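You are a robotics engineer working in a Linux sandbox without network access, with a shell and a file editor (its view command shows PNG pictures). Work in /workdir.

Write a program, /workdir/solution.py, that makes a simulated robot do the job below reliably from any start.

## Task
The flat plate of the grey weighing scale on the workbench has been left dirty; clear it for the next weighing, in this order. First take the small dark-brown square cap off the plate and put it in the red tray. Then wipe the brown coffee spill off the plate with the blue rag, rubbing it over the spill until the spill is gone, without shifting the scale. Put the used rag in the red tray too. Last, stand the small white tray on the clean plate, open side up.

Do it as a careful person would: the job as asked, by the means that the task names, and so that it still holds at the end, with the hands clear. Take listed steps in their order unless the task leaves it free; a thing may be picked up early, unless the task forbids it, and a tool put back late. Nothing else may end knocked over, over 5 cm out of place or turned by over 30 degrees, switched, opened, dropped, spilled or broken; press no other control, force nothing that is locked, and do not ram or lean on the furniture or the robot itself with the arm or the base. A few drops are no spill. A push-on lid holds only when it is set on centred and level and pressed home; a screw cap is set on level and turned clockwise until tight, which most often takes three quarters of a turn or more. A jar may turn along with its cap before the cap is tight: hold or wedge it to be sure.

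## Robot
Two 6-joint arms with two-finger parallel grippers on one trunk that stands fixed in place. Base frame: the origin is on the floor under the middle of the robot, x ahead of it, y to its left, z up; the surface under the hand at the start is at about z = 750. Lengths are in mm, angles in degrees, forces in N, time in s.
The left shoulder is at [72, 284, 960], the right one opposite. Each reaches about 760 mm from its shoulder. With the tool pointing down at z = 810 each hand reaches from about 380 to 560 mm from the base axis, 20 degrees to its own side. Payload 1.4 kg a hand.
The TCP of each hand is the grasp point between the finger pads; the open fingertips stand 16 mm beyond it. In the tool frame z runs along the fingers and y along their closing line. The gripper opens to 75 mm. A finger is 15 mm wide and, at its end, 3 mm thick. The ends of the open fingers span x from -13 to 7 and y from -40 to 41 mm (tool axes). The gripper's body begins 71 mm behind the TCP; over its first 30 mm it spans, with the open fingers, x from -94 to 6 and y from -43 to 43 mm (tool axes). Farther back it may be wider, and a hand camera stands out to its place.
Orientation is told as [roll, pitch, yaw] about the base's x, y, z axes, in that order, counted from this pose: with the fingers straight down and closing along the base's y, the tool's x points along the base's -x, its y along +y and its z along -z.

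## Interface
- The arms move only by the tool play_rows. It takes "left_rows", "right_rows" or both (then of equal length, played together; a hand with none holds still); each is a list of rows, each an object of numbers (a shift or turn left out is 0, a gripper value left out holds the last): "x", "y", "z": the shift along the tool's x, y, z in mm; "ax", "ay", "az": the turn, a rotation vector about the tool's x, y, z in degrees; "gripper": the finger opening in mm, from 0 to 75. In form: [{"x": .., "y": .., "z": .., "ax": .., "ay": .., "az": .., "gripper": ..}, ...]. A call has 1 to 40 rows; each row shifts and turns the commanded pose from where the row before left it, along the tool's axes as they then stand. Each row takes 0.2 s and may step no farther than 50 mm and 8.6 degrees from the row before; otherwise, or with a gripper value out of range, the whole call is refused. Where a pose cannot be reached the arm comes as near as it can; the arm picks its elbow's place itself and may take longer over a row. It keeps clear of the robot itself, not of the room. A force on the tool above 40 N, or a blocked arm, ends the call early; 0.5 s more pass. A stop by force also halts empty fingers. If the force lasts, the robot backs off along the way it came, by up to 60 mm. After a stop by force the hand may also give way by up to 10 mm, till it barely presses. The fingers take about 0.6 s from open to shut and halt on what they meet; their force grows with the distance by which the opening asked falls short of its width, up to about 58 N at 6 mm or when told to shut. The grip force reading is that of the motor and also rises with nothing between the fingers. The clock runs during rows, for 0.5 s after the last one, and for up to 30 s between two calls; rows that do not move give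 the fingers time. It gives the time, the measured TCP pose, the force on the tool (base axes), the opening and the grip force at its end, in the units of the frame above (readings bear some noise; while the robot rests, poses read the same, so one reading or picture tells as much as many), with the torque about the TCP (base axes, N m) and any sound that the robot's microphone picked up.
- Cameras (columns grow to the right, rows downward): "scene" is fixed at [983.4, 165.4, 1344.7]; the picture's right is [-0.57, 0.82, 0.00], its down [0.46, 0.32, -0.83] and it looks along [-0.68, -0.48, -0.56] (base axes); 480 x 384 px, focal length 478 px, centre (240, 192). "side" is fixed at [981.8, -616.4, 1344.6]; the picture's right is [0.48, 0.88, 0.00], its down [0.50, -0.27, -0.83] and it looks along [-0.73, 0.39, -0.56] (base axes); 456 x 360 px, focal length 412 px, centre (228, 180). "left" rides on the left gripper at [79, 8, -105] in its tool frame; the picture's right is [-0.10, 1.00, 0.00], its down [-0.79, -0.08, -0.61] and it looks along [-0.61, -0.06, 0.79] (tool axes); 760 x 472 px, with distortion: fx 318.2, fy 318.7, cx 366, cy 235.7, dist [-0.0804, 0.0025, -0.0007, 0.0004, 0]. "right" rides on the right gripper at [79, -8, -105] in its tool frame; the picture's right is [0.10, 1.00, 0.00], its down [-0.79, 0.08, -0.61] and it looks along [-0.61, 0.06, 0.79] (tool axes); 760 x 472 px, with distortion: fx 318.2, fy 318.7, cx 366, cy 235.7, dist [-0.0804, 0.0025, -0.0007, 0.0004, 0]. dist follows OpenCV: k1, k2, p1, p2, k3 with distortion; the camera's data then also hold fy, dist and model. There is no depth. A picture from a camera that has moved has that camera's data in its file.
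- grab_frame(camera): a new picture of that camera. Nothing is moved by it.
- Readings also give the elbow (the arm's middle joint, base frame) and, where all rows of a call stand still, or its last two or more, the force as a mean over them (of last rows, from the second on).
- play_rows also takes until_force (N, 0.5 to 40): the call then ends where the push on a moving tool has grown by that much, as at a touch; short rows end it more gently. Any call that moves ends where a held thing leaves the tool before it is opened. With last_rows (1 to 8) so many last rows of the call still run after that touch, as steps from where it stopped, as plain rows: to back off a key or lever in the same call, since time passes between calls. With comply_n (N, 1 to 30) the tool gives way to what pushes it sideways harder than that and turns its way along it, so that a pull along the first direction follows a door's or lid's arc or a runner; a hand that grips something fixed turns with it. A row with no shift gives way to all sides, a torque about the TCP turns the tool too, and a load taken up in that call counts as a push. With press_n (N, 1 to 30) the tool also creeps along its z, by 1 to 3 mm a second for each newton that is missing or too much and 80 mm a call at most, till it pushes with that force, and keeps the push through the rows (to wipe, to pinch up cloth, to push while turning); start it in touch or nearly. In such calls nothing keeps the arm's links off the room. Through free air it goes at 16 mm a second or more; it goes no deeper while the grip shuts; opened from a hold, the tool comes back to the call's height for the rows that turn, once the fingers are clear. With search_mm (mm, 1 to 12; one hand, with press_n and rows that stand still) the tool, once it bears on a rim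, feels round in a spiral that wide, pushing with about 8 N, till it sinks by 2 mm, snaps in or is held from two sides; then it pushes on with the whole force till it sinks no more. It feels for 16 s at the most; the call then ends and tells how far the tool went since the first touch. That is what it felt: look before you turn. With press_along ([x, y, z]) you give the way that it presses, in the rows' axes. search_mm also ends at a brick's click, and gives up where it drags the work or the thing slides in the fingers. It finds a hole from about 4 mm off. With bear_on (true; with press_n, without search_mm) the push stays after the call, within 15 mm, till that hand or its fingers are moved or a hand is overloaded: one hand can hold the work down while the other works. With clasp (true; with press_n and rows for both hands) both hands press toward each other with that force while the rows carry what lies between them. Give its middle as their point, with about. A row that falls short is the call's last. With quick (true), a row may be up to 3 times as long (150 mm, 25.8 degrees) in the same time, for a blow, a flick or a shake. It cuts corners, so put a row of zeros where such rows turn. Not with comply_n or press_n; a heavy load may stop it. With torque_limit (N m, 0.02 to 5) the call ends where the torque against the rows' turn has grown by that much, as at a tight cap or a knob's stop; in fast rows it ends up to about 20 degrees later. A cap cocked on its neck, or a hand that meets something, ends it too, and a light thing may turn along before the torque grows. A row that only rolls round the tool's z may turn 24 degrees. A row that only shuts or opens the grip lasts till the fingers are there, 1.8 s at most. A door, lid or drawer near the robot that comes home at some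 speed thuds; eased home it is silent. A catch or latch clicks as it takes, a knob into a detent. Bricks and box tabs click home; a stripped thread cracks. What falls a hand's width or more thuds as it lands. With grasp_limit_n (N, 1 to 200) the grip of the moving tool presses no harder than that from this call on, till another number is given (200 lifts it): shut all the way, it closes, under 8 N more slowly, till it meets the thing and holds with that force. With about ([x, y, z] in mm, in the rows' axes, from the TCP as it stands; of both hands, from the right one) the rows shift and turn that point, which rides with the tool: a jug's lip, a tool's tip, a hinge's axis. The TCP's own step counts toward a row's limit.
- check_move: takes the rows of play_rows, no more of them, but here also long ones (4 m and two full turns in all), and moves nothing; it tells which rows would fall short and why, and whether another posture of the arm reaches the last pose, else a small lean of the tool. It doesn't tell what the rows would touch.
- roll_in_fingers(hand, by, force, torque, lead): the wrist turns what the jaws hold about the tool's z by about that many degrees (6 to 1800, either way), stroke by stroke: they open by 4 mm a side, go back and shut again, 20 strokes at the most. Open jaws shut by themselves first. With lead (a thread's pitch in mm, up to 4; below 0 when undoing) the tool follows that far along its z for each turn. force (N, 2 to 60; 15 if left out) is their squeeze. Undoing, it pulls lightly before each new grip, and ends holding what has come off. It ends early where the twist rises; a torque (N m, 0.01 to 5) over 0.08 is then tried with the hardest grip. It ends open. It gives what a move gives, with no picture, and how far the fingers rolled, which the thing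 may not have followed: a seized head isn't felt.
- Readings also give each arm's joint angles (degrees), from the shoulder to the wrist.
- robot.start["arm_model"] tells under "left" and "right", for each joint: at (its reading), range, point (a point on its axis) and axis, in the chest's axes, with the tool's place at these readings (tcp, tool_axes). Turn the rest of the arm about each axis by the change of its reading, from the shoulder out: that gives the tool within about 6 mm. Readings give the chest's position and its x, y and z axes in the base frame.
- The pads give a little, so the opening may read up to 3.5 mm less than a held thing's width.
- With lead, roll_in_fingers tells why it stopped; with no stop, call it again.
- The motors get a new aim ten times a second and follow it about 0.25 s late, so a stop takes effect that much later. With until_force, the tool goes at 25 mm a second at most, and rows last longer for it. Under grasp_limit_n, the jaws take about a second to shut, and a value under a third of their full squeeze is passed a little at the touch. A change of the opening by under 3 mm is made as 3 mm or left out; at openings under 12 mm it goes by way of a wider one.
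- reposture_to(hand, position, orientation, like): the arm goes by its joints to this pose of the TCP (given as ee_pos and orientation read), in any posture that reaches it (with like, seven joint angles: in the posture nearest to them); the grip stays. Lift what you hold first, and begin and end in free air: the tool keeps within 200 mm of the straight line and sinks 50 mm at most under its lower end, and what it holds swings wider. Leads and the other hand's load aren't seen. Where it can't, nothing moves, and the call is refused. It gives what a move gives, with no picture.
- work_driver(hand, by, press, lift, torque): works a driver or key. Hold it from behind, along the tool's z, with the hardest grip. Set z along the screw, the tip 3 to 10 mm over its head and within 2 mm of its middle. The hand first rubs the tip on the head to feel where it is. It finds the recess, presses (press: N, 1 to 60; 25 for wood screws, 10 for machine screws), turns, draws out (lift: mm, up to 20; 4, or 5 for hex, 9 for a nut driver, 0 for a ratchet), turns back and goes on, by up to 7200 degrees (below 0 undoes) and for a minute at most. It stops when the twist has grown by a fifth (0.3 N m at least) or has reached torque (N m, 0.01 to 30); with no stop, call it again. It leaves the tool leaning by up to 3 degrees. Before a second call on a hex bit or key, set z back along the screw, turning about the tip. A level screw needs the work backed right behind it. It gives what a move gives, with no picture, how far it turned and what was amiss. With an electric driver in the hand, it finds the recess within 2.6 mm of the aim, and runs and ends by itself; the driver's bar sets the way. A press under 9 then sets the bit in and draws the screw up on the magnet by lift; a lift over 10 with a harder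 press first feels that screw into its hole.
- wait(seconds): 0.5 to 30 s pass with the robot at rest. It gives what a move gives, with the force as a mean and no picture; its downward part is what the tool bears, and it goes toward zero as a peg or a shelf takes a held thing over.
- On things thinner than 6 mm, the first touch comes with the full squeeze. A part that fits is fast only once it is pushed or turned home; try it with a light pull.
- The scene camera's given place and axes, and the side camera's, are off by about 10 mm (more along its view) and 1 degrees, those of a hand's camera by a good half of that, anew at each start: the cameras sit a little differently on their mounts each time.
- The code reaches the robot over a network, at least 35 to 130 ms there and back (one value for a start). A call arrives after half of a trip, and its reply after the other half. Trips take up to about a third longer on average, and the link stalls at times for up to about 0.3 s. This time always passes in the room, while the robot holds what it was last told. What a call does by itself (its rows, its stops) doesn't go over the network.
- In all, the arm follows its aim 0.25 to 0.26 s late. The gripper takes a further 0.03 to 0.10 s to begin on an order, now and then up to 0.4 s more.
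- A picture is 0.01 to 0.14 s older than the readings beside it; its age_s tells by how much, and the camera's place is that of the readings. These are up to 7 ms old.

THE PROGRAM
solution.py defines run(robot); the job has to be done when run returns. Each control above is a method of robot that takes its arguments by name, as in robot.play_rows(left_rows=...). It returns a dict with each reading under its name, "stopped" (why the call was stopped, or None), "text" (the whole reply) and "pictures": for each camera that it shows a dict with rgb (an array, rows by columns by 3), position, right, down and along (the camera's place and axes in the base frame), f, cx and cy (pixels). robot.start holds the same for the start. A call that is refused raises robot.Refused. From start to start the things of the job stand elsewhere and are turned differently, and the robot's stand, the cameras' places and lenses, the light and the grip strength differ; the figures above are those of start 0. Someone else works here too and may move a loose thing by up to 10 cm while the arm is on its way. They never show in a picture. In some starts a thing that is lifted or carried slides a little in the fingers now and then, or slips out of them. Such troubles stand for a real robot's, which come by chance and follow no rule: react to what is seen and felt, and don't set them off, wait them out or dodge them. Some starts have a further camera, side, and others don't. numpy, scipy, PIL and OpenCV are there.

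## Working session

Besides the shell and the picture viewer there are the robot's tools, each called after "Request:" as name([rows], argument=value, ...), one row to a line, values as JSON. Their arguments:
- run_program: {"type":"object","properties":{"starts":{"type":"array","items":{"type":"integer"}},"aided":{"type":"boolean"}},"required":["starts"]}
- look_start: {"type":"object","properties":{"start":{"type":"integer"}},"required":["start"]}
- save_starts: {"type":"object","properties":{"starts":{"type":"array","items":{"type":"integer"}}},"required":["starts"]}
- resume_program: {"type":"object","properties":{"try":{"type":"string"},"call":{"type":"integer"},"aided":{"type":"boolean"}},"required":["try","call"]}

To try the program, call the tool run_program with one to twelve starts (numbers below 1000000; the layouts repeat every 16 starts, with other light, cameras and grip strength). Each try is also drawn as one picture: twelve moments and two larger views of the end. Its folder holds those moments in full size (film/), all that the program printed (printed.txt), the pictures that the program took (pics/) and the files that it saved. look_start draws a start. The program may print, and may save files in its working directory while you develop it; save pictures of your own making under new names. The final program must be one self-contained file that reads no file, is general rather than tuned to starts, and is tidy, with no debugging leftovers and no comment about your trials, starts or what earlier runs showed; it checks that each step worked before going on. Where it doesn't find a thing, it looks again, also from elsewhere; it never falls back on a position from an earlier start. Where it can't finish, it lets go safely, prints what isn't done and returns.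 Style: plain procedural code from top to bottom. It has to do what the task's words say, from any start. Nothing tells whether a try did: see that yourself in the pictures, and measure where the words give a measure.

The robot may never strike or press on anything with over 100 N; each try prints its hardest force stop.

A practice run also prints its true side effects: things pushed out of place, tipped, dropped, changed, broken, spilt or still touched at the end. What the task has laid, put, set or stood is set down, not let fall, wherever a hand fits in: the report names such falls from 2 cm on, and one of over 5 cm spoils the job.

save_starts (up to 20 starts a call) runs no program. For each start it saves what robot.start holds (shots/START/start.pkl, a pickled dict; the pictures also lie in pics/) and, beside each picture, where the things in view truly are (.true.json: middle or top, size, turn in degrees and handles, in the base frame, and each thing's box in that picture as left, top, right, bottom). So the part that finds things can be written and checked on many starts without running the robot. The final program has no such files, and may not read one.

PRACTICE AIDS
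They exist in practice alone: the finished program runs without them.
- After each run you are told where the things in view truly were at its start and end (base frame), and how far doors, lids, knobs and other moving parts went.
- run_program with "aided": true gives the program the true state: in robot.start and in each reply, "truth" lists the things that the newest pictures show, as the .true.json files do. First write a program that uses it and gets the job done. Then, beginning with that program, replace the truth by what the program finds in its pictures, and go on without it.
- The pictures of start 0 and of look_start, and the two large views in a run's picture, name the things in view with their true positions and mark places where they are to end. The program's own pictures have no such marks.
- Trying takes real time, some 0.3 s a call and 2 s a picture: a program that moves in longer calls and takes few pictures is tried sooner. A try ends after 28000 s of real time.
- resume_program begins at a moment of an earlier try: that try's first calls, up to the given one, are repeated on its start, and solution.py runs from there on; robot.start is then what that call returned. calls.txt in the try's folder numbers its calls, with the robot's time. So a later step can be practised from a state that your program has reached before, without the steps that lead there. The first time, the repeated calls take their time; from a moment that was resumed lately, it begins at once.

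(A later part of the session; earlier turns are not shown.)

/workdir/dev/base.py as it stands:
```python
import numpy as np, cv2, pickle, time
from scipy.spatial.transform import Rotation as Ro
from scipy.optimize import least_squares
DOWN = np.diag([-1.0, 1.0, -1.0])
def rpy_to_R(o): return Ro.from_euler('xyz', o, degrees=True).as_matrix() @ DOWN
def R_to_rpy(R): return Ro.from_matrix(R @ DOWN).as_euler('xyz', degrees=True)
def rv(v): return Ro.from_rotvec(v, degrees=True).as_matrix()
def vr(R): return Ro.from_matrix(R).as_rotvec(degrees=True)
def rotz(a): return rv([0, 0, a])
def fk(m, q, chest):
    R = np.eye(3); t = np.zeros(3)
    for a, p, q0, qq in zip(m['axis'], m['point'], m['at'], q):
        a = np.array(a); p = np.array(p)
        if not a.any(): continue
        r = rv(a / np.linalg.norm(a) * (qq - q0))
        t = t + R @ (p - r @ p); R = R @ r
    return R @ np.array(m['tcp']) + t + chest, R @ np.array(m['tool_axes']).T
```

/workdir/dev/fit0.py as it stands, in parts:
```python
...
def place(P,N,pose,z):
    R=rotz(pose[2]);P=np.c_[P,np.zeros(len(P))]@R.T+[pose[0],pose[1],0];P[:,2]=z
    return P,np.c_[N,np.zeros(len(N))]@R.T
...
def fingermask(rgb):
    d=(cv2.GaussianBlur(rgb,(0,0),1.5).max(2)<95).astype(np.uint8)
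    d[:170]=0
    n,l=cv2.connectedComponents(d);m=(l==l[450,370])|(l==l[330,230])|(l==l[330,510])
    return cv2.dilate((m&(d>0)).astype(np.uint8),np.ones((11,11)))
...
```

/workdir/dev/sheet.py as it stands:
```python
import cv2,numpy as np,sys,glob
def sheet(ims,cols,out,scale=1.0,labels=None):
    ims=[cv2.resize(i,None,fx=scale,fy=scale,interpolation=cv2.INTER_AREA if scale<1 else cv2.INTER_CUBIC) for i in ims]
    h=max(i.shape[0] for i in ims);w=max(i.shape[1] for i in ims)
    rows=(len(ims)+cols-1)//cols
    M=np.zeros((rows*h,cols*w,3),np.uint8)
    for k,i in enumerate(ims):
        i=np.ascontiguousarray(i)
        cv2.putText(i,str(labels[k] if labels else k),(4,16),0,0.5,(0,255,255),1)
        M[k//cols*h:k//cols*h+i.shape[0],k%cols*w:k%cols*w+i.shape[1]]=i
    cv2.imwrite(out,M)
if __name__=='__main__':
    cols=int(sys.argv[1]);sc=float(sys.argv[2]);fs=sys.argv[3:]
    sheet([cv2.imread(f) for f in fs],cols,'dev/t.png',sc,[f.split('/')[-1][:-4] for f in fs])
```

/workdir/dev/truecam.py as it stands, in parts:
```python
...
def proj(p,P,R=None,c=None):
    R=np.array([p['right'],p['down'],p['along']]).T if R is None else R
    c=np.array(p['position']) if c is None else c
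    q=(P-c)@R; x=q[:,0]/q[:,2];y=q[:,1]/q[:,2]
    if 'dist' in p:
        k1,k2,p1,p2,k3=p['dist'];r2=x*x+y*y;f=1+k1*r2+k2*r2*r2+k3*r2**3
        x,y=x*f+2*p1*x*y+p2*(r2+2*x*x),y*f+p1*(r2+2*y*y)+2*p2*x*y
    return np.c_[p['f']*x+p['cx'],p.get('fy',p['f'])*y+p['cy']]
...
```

View /workdir/dev/t.png

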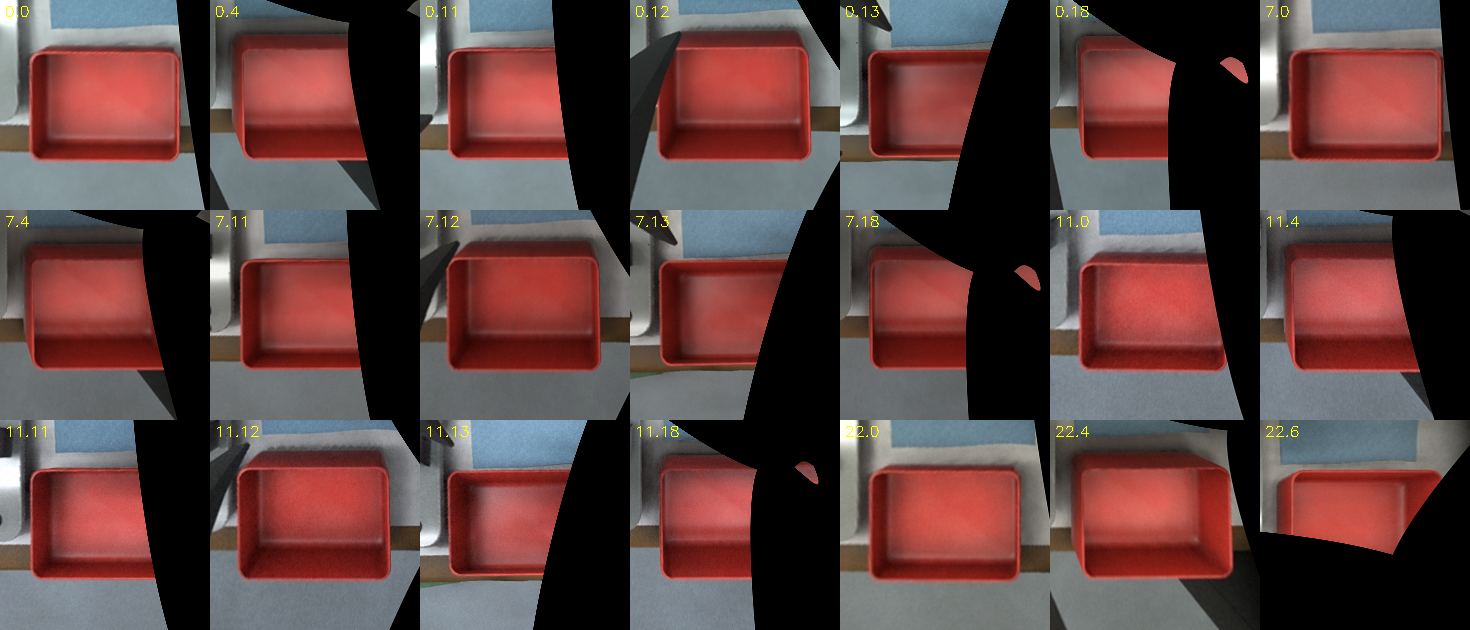

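View /workdir/dev/t2.png

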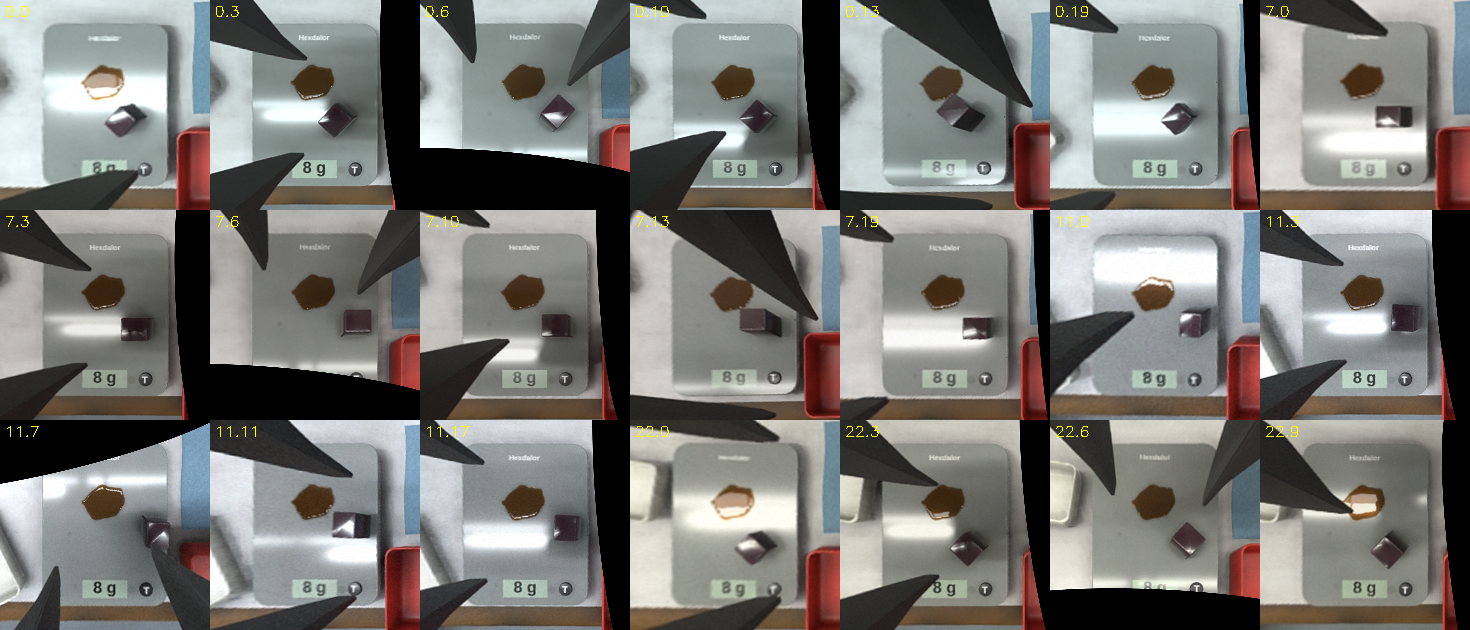

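```bash
cd /workdir && cat > dev/v2.py <<'E'
from fit0 import *
import glob
np.set_printoptions(precision=2,suppress=True,linewidth=200)
# average of hand pictures aligned on nothing, and tips
ims={'left':[],'right':[]}
for f in sorted(glob.glob('shots/*/start.pkl')):
    d=pickle.load(open(f,'rb'))
    for h in ims: ims[h].append(d['pictures'][h]['rgb'])
D=pickle.load(open('dev/fits.pkl','rb'))
o=[]
for s in (0,22):
    m=np.max([f['pic']['rgb'] for f in D[s]['fits'] if f['r']['right_finger_gap']>74],0);o.append(m[...,::-1])
for h in ims:
    o.append(np.median(ims[h],0).astype(np.uint8)[...,::-1])
sheet(o,2,'dev/t.png')
print([ (f['r']['right_finger_gap']) for f in D[0]['fits']])
# colours
def ch(rgb):
    l=np.log(cv2.GaussianBlur(rgb.astype(np.float32),(0,0),.8)+10);return l
for s in D:
    st={}
    for f in D[s]['fits']:
        if f['n']<100: continue
        l=ch(f['pic']['rgb']);T=f['T'];fm=fingermask(f['pic']['rgb'])
        L=l.mean(2);c=np.dstack([l[...,0]-l[...,1],l[...,2]-l[...,1]]);ok=(f['pic']['rgb'].max(2)<250)&(np.abs(c).max(2)<.2);ok&=L>np.percentile(L[ok],75)
        wb=np.median(c[ok],0);st.setdefault('wb',[]).append(np.r_[0,wb][None])
        g=lambda n:(*T[n]['centre'][:2],T[n]['yaw'])
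        rng=np.random.default_rng(0)
        for n,pose,off,sz,z in (('cap',g('square bottle cap'),(0,0),(12,10),794),('red',g('reject tray'),(0,0),(65,45),785),('white',g('weighing tray'),(0,0),(55,33),770),('plate',g('kitchen scale'),(0,75),(60,12),768),('disp',g('kitchen scale'),(0,-86),(28,10),768),('spill',g('kitchen scale'),(0,30),(14,14),768),('button',g('kitchen scale'),(55,-86),(6,6),770),('rag',(*T['cleaning rag']['centre'][:2],0),(0,0),(60,60),752)):
            P,_=place(rng.uniform(-1,1,(200,2))*sz+off,np.zeros((1,2)),pose,z);q=(P-f['c'])@f['R']
            if q[:,2].min()<30:continue
            u=proj(f['pic'],P,f['R'],f['c']).round().astype(int);u=u[(u[:,0]>0)&(u[:,0]<759)&(u[:,1]>0)&(u[:,1]<370)]
            u=u[(u[:,1]<170)|((u[:,0]>290)&(u[:,0]<450))]
            st.setdefault(n,[]).append(np.c_[L[u[:,1],u[:,0]],c[u[:,1],u[:,0]]-wb])
    print(s)
    for n,v in st.items():
        v=np.concatenate(v);print('  %-7s'%n,'L',np.percentile(v[:,0],[10,50,90]),'R-G',np.percentile(v[:,1],[10,50,90]),'B-G',np.percentile(v[:,2],[10,50,90]))
E
python3 dev/v2.py
```

```text
[75.1, 75.1, 75.1, 75.1, 75.1, 75.1, 75.1, 75.1, 75.1, 75.1, 75.1, 75.1, 75.1, 75.1, 75.1, 75.1, 75.1, 75.1, 75.1, 75.1]
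0
  wb      L [0. 0. 0.] R-G [-0.05 -0.05 -0.05] B-G [-0.01 -0.01 -0.  ]
  cap     L [3.81 4.29 5.23] R-G [0.03 0.19 0.31] B-G [0.01 0.08 0.14]
  red     L [4.02 4.72 4.91] R-G [0.66 0.77 1.03] B-G [-0.1  -0.06 -0.04]
  white   L [4.95 5.4  5.54] R-G [-0.    0.    0.01] B-G [-0.06 -0.03 -0.02]
  plate   L [4.92 5.03 5.16] R-G [-0.03 -0.02 -0.01] B-G [-0.02 -0.01 -0.  ]
  disp    L [4.7  5.22 5.34] R-G [-0.09 -0.08 -0.04] B-G [-0.09 -0.07 -0.04]
  spill   L [3.89 3.97 5.14] R-G [0.17 0.34 0.39] B-G [-0.62 -0.53 -0.12]
  button  L [4.29 4.74 5.34] R-G [-0.02 -0.01  0.  ] B-G [0.   0.01 0.01]
  rag     L [4.78 5.01 5.13] R-G [-0.23 -0.22 -0.2 ] B-G [0.12 0.13 0.14]
7
  wb      L [0. 0. 0.] R-G [0.01 0.01 0.01] B-G [-0.02 -0.02 -0.02]
  cap     L [3.66 4.08 4.93] R-G [0.03 0.21 0.34] B-G [0.02 0.07 0.15]
  red     L [3.93 4.59 4.8 ] R-G [0.63 0.76 1.01] B-G [-0.1  -0.05 -0.04]
  white   L [4.69 5.15 5.37] R-G [-0.    0.    0.01] B-G [-0.06 -0.04 -0.04]
  plate   L [4.78 4.96 5.16] R-G [-0.03 -0.02 -0.01] B-G [-0.02 -0.01 -0.  ]
  disp    L [4.45 5.09 5.29] R-G [-0.09 -0.07 -0.04] B-G [-0.08 -0.07 -0.03]
  spill   L [3.73 3.85 4.12] R-G [0.3  0.35 0.4 ] B-G [-0.67 -0.58 -0.32]
  button  L [4.17 4.68 5.23] R-G [-0.01 -0.01  0.  ] B-G [-0.    0.01  0.01]
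  rag     L [4.68 4.93 5.03] R-G [-0.23 -0.22 -0.2 ] B-G [0.12 0.13 0.14]
11
  wb      L [0. 0. 0.] R-G [-0.02 -0.02 -0.02] B-G [0.02 0.02 0.02]
  cap     L [3.87 4.24 5.12] R-G [0.03 0.21 0.32] B-G [0.02 0.09 0.15]
  red     L [4.02 4.71 4.89] R-G [0.64 0.78 1.03] B-G [-0.1  -0.05 -0.02]
  white   L [5.   5.45 5.58] R-G [-0.01  0.01  0.02] B-G [-0.05 -0.03 -0.02]
  plate   L [5.   5.16 5.53] R-G [-0.03 -0.02 -0.  ] B-G [-0.02 -0.01  0.  ]
  disp    L [4.67 5.26 5.43] R-G [-0.09 -0.07 -0.02] B-G [-0.08 -0.06 -0.02]
  spill   L [3.91 4.02 4.89] R-G [0.22 0.34 0.39] B-G [-0.62 -0.51 -0.24]
  button  L [4.35 4.8  5.36] R-G [-0.02 -0.    0.01] B-G [-0.01  0.01  0.03]
  rag     L [4.8  5.06 5.17] R-G [-0.24 -0.22 -0.2 ] B-G [0.12 0.13 0.14]
22
  wb      L [0. 0. 0.] R-G [0.01 0.01 0.01] B-G [-0.05 -0.05 -0.05]
  cap     L [3.78 4.18 5.01] R-G [0.02 0.2  0.3 ] B-G [0.01 0.07 0.13]
  red     L [3.97 4.64 4.8 ] R-G [0.65 0.79 1.17] B-G [-0.12 -0.06 -0.04]
  white   L [4.88 5.39 5.5 ] R-G [-0.   -0.    0.01] B-G [-0.05 -0.03 -0.02]
  plate   L [4.8  4.99 5.26] R-G [-0.03 -0.02 -0.01] B-G [-0.02 -0.01 -0.  ]
  disp    L [4.78 5.18 5.39] R-G [-0.09 -0.07 -0.04] B-G [-0.09 -0.07 -0.03]
  spill   L [3.82 3.93 5.11] R-G [0.15 0.34 0.38] B-G [-0.63 -0.56 -0.11]
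  button  L [4.21 4.76 5.24] R-G [-0.02 -0.01  0.  ] B-G [-0.01  0.    0.01]
  rag     L [4.71 4.91 5.09] R-G [-0.23 -0.22 -0.19] B-G [0.12 0.13 0.14]
```

View /workdir/dev/t.png

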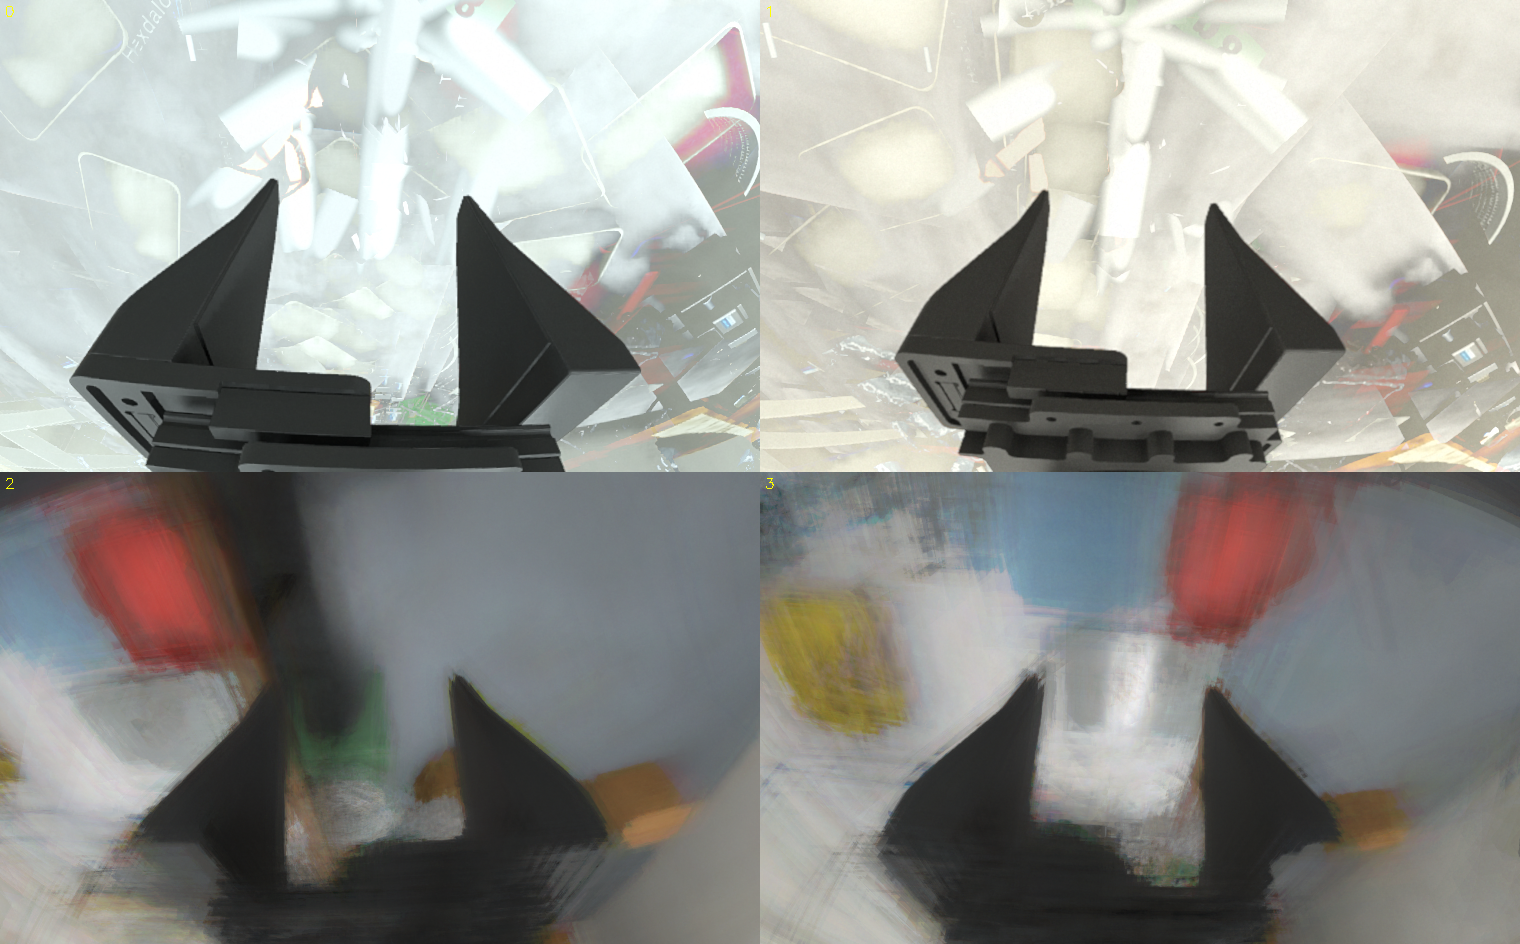

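```bash
cd /workdir && cat > dev/v3.py <<'E'
from fit0 import *
import glob
np.set_printoptions(precision=1,suppress=True,linewidth=200)
def tips(rgb,h):
    L=np.log(cv2.GaussianBlur(rgb.astype(np.float32),(0,0),.7).mean(2)+40);out=[]
    for side in (-1,1):
        u0=np.array([366+side*90,195]);roll=5.6 if h=='right' else -5.6
        acc=0
        for ang,o in ((roll+side*-2.5,-side),(roll-side*41,side)):
            t=np.array([-np.sin(np.radians(ang)),np.cos(np.radians(ang))]);n=o*np.array([t[1],-t[0]])
            for k in np.arange(6,50,2):
                g=lambda p:cv2.getRectSubPix(L,(91,91),tuple(map(float,u0+p)))
                acc=acc+np.tanh((g(k*t+1.5*n)-g(k*t-1.5*n))/.5)
        acc=cv2.resize(acc,None,fx=4,fy=4,interpolation=cv2.INTER_CUBIC)
        j,i=np.unravel_index(acc.argmax(),acc.shape);out.append([*(u0+(np.array([i,j])+.5)/4-.5-45),acc.max()/44])
    return np.array(out)
def ray(p,u):
    K=np.array([[p['f'],0,p['cx']],[0,p['fy'],p['cy']],[0,0,1]]);x=cv2.undistortPoints(np.array(u,float).reshape(-1,1,2),K,p['dist'])[:,0]
    return np.c_[x,np.ones(len(x))]
if __name__=='__main__':
  ims=[];A={'left':[],'right':[]}
  for f in sorted(glob.glob('shots/*/start.pkl')):
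    d=pickle.load(open(f,'rb'))
    for h in A:
        p=d['pictures'][h];u=tips(p['rgb'],h)
        if u[:,2].min()>.3:A[h].append(u)
        im=p['rgb'][...,::-1].copy()
        for q in u:cv2.circle(im,(int(round(q[0])),int(round(q[1]))),1,(0,255,0),-1)
        ims.append(im[150:250,235:500])
  sheet(ims,6,'dev/t.png')
  for h in A:
    a=np.array(A[h]);print(h,len(a),a.mean(0),a.std(0))
    p=d['pictures'][h];R=rpy_to_R(d[h+'_orientation']);c=R.T@(p['position']-d[h+'_ee_pos']);Rc=R.T@np.array([p['right'],p['down'],p['along']]).T
    r=ray(p,a.mean(0)[:,:2])@Rc.T
    for k,y in enumerate((-37.5,37.5)): print(c,'y-plane',c+r[k]*(y-c[1])/r[k,1],'x=7',c+r[k]*(7-c[0])/r[k,0],'z=16',c+r[k]*(16-c[2])/r[k,2])
    sp=np.linalg.norm(a[:,0,:2]-a[:,1,:2],axis=1);print('spacing',sp.mean(),sp.std())
E
python3 dev/v3.py
```

```text
left 32 [[272.6 206.6   0.5]
 [443.5 186.4   0.6]] [[13.5 10.8  0.1]
 [ 8.8  8.4  0. ]]
[  77.9    7.6 -104. ] y-plane [ 12.2 -37.5   5.8] x=7 [  7.  -41.1  14.5] z=16 [  6.1 -41.7  16. ]
[  77.9    7.6 -104. ] y-plane [-0.2 37.5 31.9] x=7 [ 7.  34.7 19.3] z=16 [ 8.9 34.  16. ]
spacing 172.24733901218838 14.098173643959992
right 36 [[286.2 187.6   0.7]
 [448.9 198.8   0.6]] [[8.1 9.4 0.1]
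 [8.8 9.7 0.1]]
[  77.6   -7.6 -103. ] y-plane [  2.8 -37.5  25.4] x=7 [  7.  -35.8  18.3] z=16 [  8.3 -35.3  16. ]
[  77.6   -7.6 -103. ] y-plane [ 5.8 37.5 22.6] x=7 [ 7.  36.8 20.6] z=16 [ 9.6 35.1 16. ]
spacing 163.2591195569281 7.964645374472191
```

View /workdir/dev/t.png

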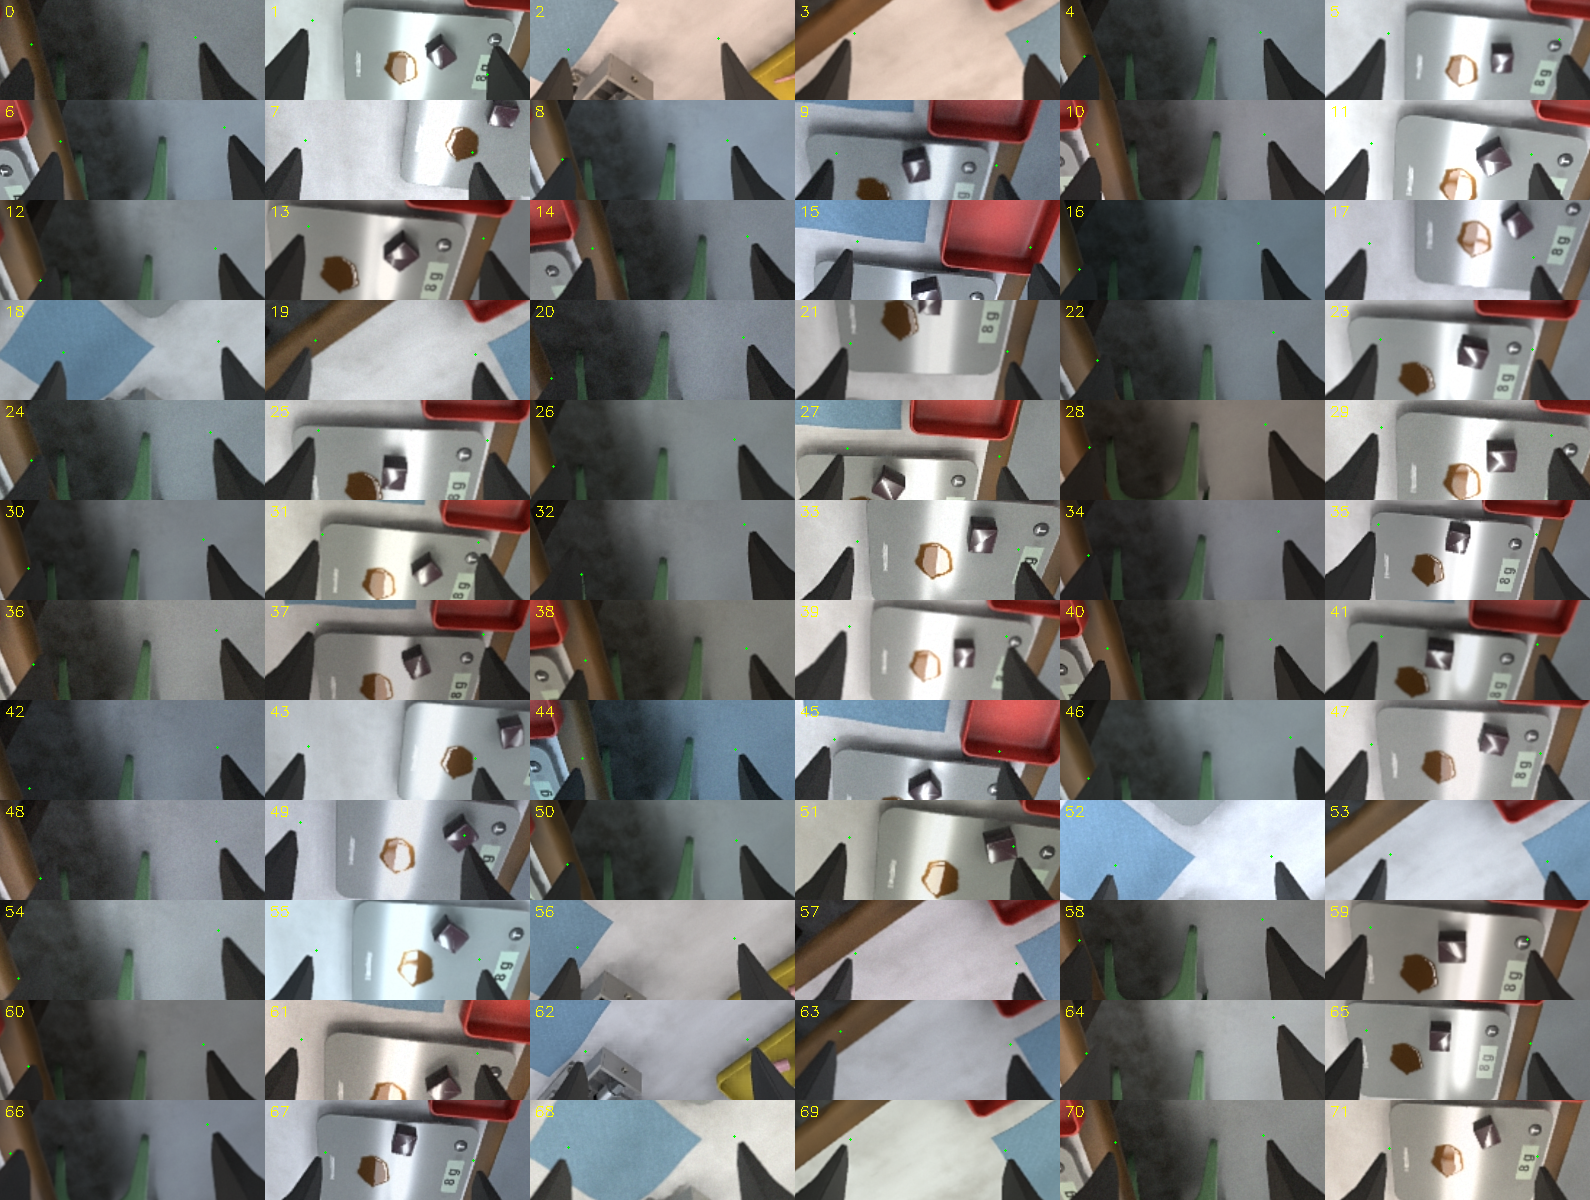

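```bash
cd /workdir && cat > dev/v3.py <<'E'
from fit0 import *
import glob
np.set_printoptions(precision=1,suppress=True,linewidth=200)
def tips(rgb,h):
    L=np.log(cv2.GaussianBlur(rgb.astype(np.float32),(0,0),.7).mean(2)+40);out=[]
    for side in (-1,1):
        u0=np.array([366+side*90,200]);roll=5.6 if h=='right' else -5.6
        M=rotz(roll)[:2,:2]@np.diag([side,1])
        O=[(-3-.05*k,k,-1,0) for k in range(2,30,3)]+[(3+.78*k,k,.79,-.61) for k in range(1,23,2)]+[(k,0,0,-1) for k in (-2,-1,-.5,.5,1,2)]
        acc=0
        g=lambda p:cv2.getRectSubPix(L,(91,91),tuple(map(float,u0+M@p)))
        for o in np.array(O):
            acc=acc+np.tanh((g(o[:2]+1.5*o[2:])-g(o[:2]-1.5*o[2:]))/.6)
        acc=cv2.resize(acc,None,fx=4,fy=4,interpolation=cv2.INTER_CUBIC)
        j,i=np.unravel_index(acc.argmax(),acc.shape);out.append([*(u0+(np.array([i,j])+.5)/4-.5-45),acc.max()/len(O)])
    return np.array(out)
def ray(p,u):
    K=np.array([[p['f'],0,p['cx']],[0,p['fy'],p['cy']],[0,0,1]]);x=cv2.undistortPoints(np.array(u,float).reshape(-1,1,2),K,p['dist'])[:,0]
    return np.c_[x,np.ones(len(x))]
if __name__=='__main__':
  ims=[];A={'left':[],'right':[]};B=[]
  for s in list(range(32))+[33,49,65,81]:
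    d=pickle.load(open(f'shots/{s}/start.pkl','rb'))
    for h in A:
        p=d['pictures'][h];u=tips(p['rgb'],h)
        R=rpy_to_R(d[h+'_orientation']);c=R.T@(p['position']-d[h+'_ee_pos']);Rc=R.T@np.array([p['right'],p['down'],p['along']]).T
        r=ray(p,u[:,:2])@Rc.T
        if u[:,2].min()>.4:
            # place on rays where the two tips are 78 apart at equal range along the view
            k=78/np.linalg.norm(r[0]-r[1]);mid=c+k*r.mean(0);dirn=(r[1]-r[0])*k
            B.append(np.r_[mid*[1,1 if h=='right' else -1,1],dirn,c*[1,1 if h=='right' else -1,1],Rc[0,2]*100,p['f']])
            if s<12:print(s,h,u[:,2],B[-1])
        if h=='left' and s%16!=1: continue
        im=p['rgb'][...,::-1].copy()
        for q in u:cv2.circle(im,(int(round(q[0])),int(round(q[1]))),1,(0,255,0),-1)
        ims.append(im[160:240,245:490])
  sheet(ims,6,'dev/t.png')
  B=np.array(B);print(len(B),B.mean(0),B.std(0))
E
python3 dev/v3.py
```

```text
0 left [0.4 0.7] [  12.6   10.1   -0.8    2.9   77.5    7.9   79.    -7.3 -104.9  -60.8  318.2]
0 right [0.9 0.6] [  17.3    0.3    9.4    3.3   77.9   -3.4   79.1   -7.7 -105.2  -60.7  318.2]
1 left [0.6 0.7] [  -0.7    8.1   27.4   -2.6   77.9    3.8   79.    -8.4 -105.1  -61.   318.2]
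1 right [0.8 0.6] [  11.4    4.9   10.5    3.4   77.9   -3.2   79.4   -7.6 -105.2  -61.1  318.2]
2 right [0.8 0.5] [  10.8    1.3   14.8    4.    77.8   -2.8   79.4   -7.7 -105.1  -60.9  318.2]
3 right [0.8 0.6] [   6.4   -1.     9.9    3.3   77.9   -3.5   79.5   -7.8 -105.   -61.   318.2]
4 right [0.8 0.7] [   1.2   -0.1   13.     3.2   77.9   -3.4   79.2   -8.1 -105.3  -60.9  318.2]
5 left [0.4 0.8] [  20.     6.8    1.8    1.    77.7    6.7   79.6   -8.  -104.7  -60.9  318.2]
5 right [0.8 0.7] [   6.2   -4.7   22.3    2.1   77.9   -4.2   79.3   -8.  -105.   -60.9  318.2]
6 left [0.4 0.8] [   9.5    7.9   -3.6    4.2   77.3    9.1   79.3   -6.9 -105.   -60.9  318.2]
6 right [0.8 0.6] [   9.1   -3.8    4.7    2.4   77.9   -4.    79.    -7.6 -105.6  -61.   318.2]
7 right [0.8 0.7] [   7.7   -4.8   16.3    2.6   77.9   -3.9   79.    -7.8 -105.2  -61.   318.2]
8 left [0.4 0.7] [  20.     6.6   -6.6    2.2   77.6    7.3   78.8   -7.1 -105.1  -61.1  318.2]
8 right [0.7 0.5] [  -6.6    2.4   23.4    2.9   77.9   -3.9   79.2   -7.8 -105.2  -61.   318.2]
9 left [0.5 0.8] [  -1.     1.3   30.5   -3.4   77.9    3.4   77.9   -7.6 -104.   -60.8  318.2]
9 right [0.8 0.7] [  -7.1    3.6   28.2    2.9   77.9   -3.4   77.6   -7.6 -103.   -61.   318.2]
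10 right [0.8 0.4] [  12.     7.4    9.     2.8   77.9   -3.9   79.    -7.6 -105.   -61.   318.2]
11 left [0.5 0.8] [   8.4   -6.2   16.4   -1.9   77.9    4.4   78.8   -7.9 -104.7  -60.9  318.2]
11 right [0.8 0.8] [   5.4   -4.6   12.6    2.8   77.9   -3.6   79.2   -7.9 -105.   -60.9  318.2]
54 [   5.4    0.6   15.1    1.6   77.8   -0.8   79.2   -7.8 -105.   -60.9  318.2] [6.2 4.1 7.9 2.5 0.1 4.3 0.6 0.3 0.5 0.1 0. ]
```

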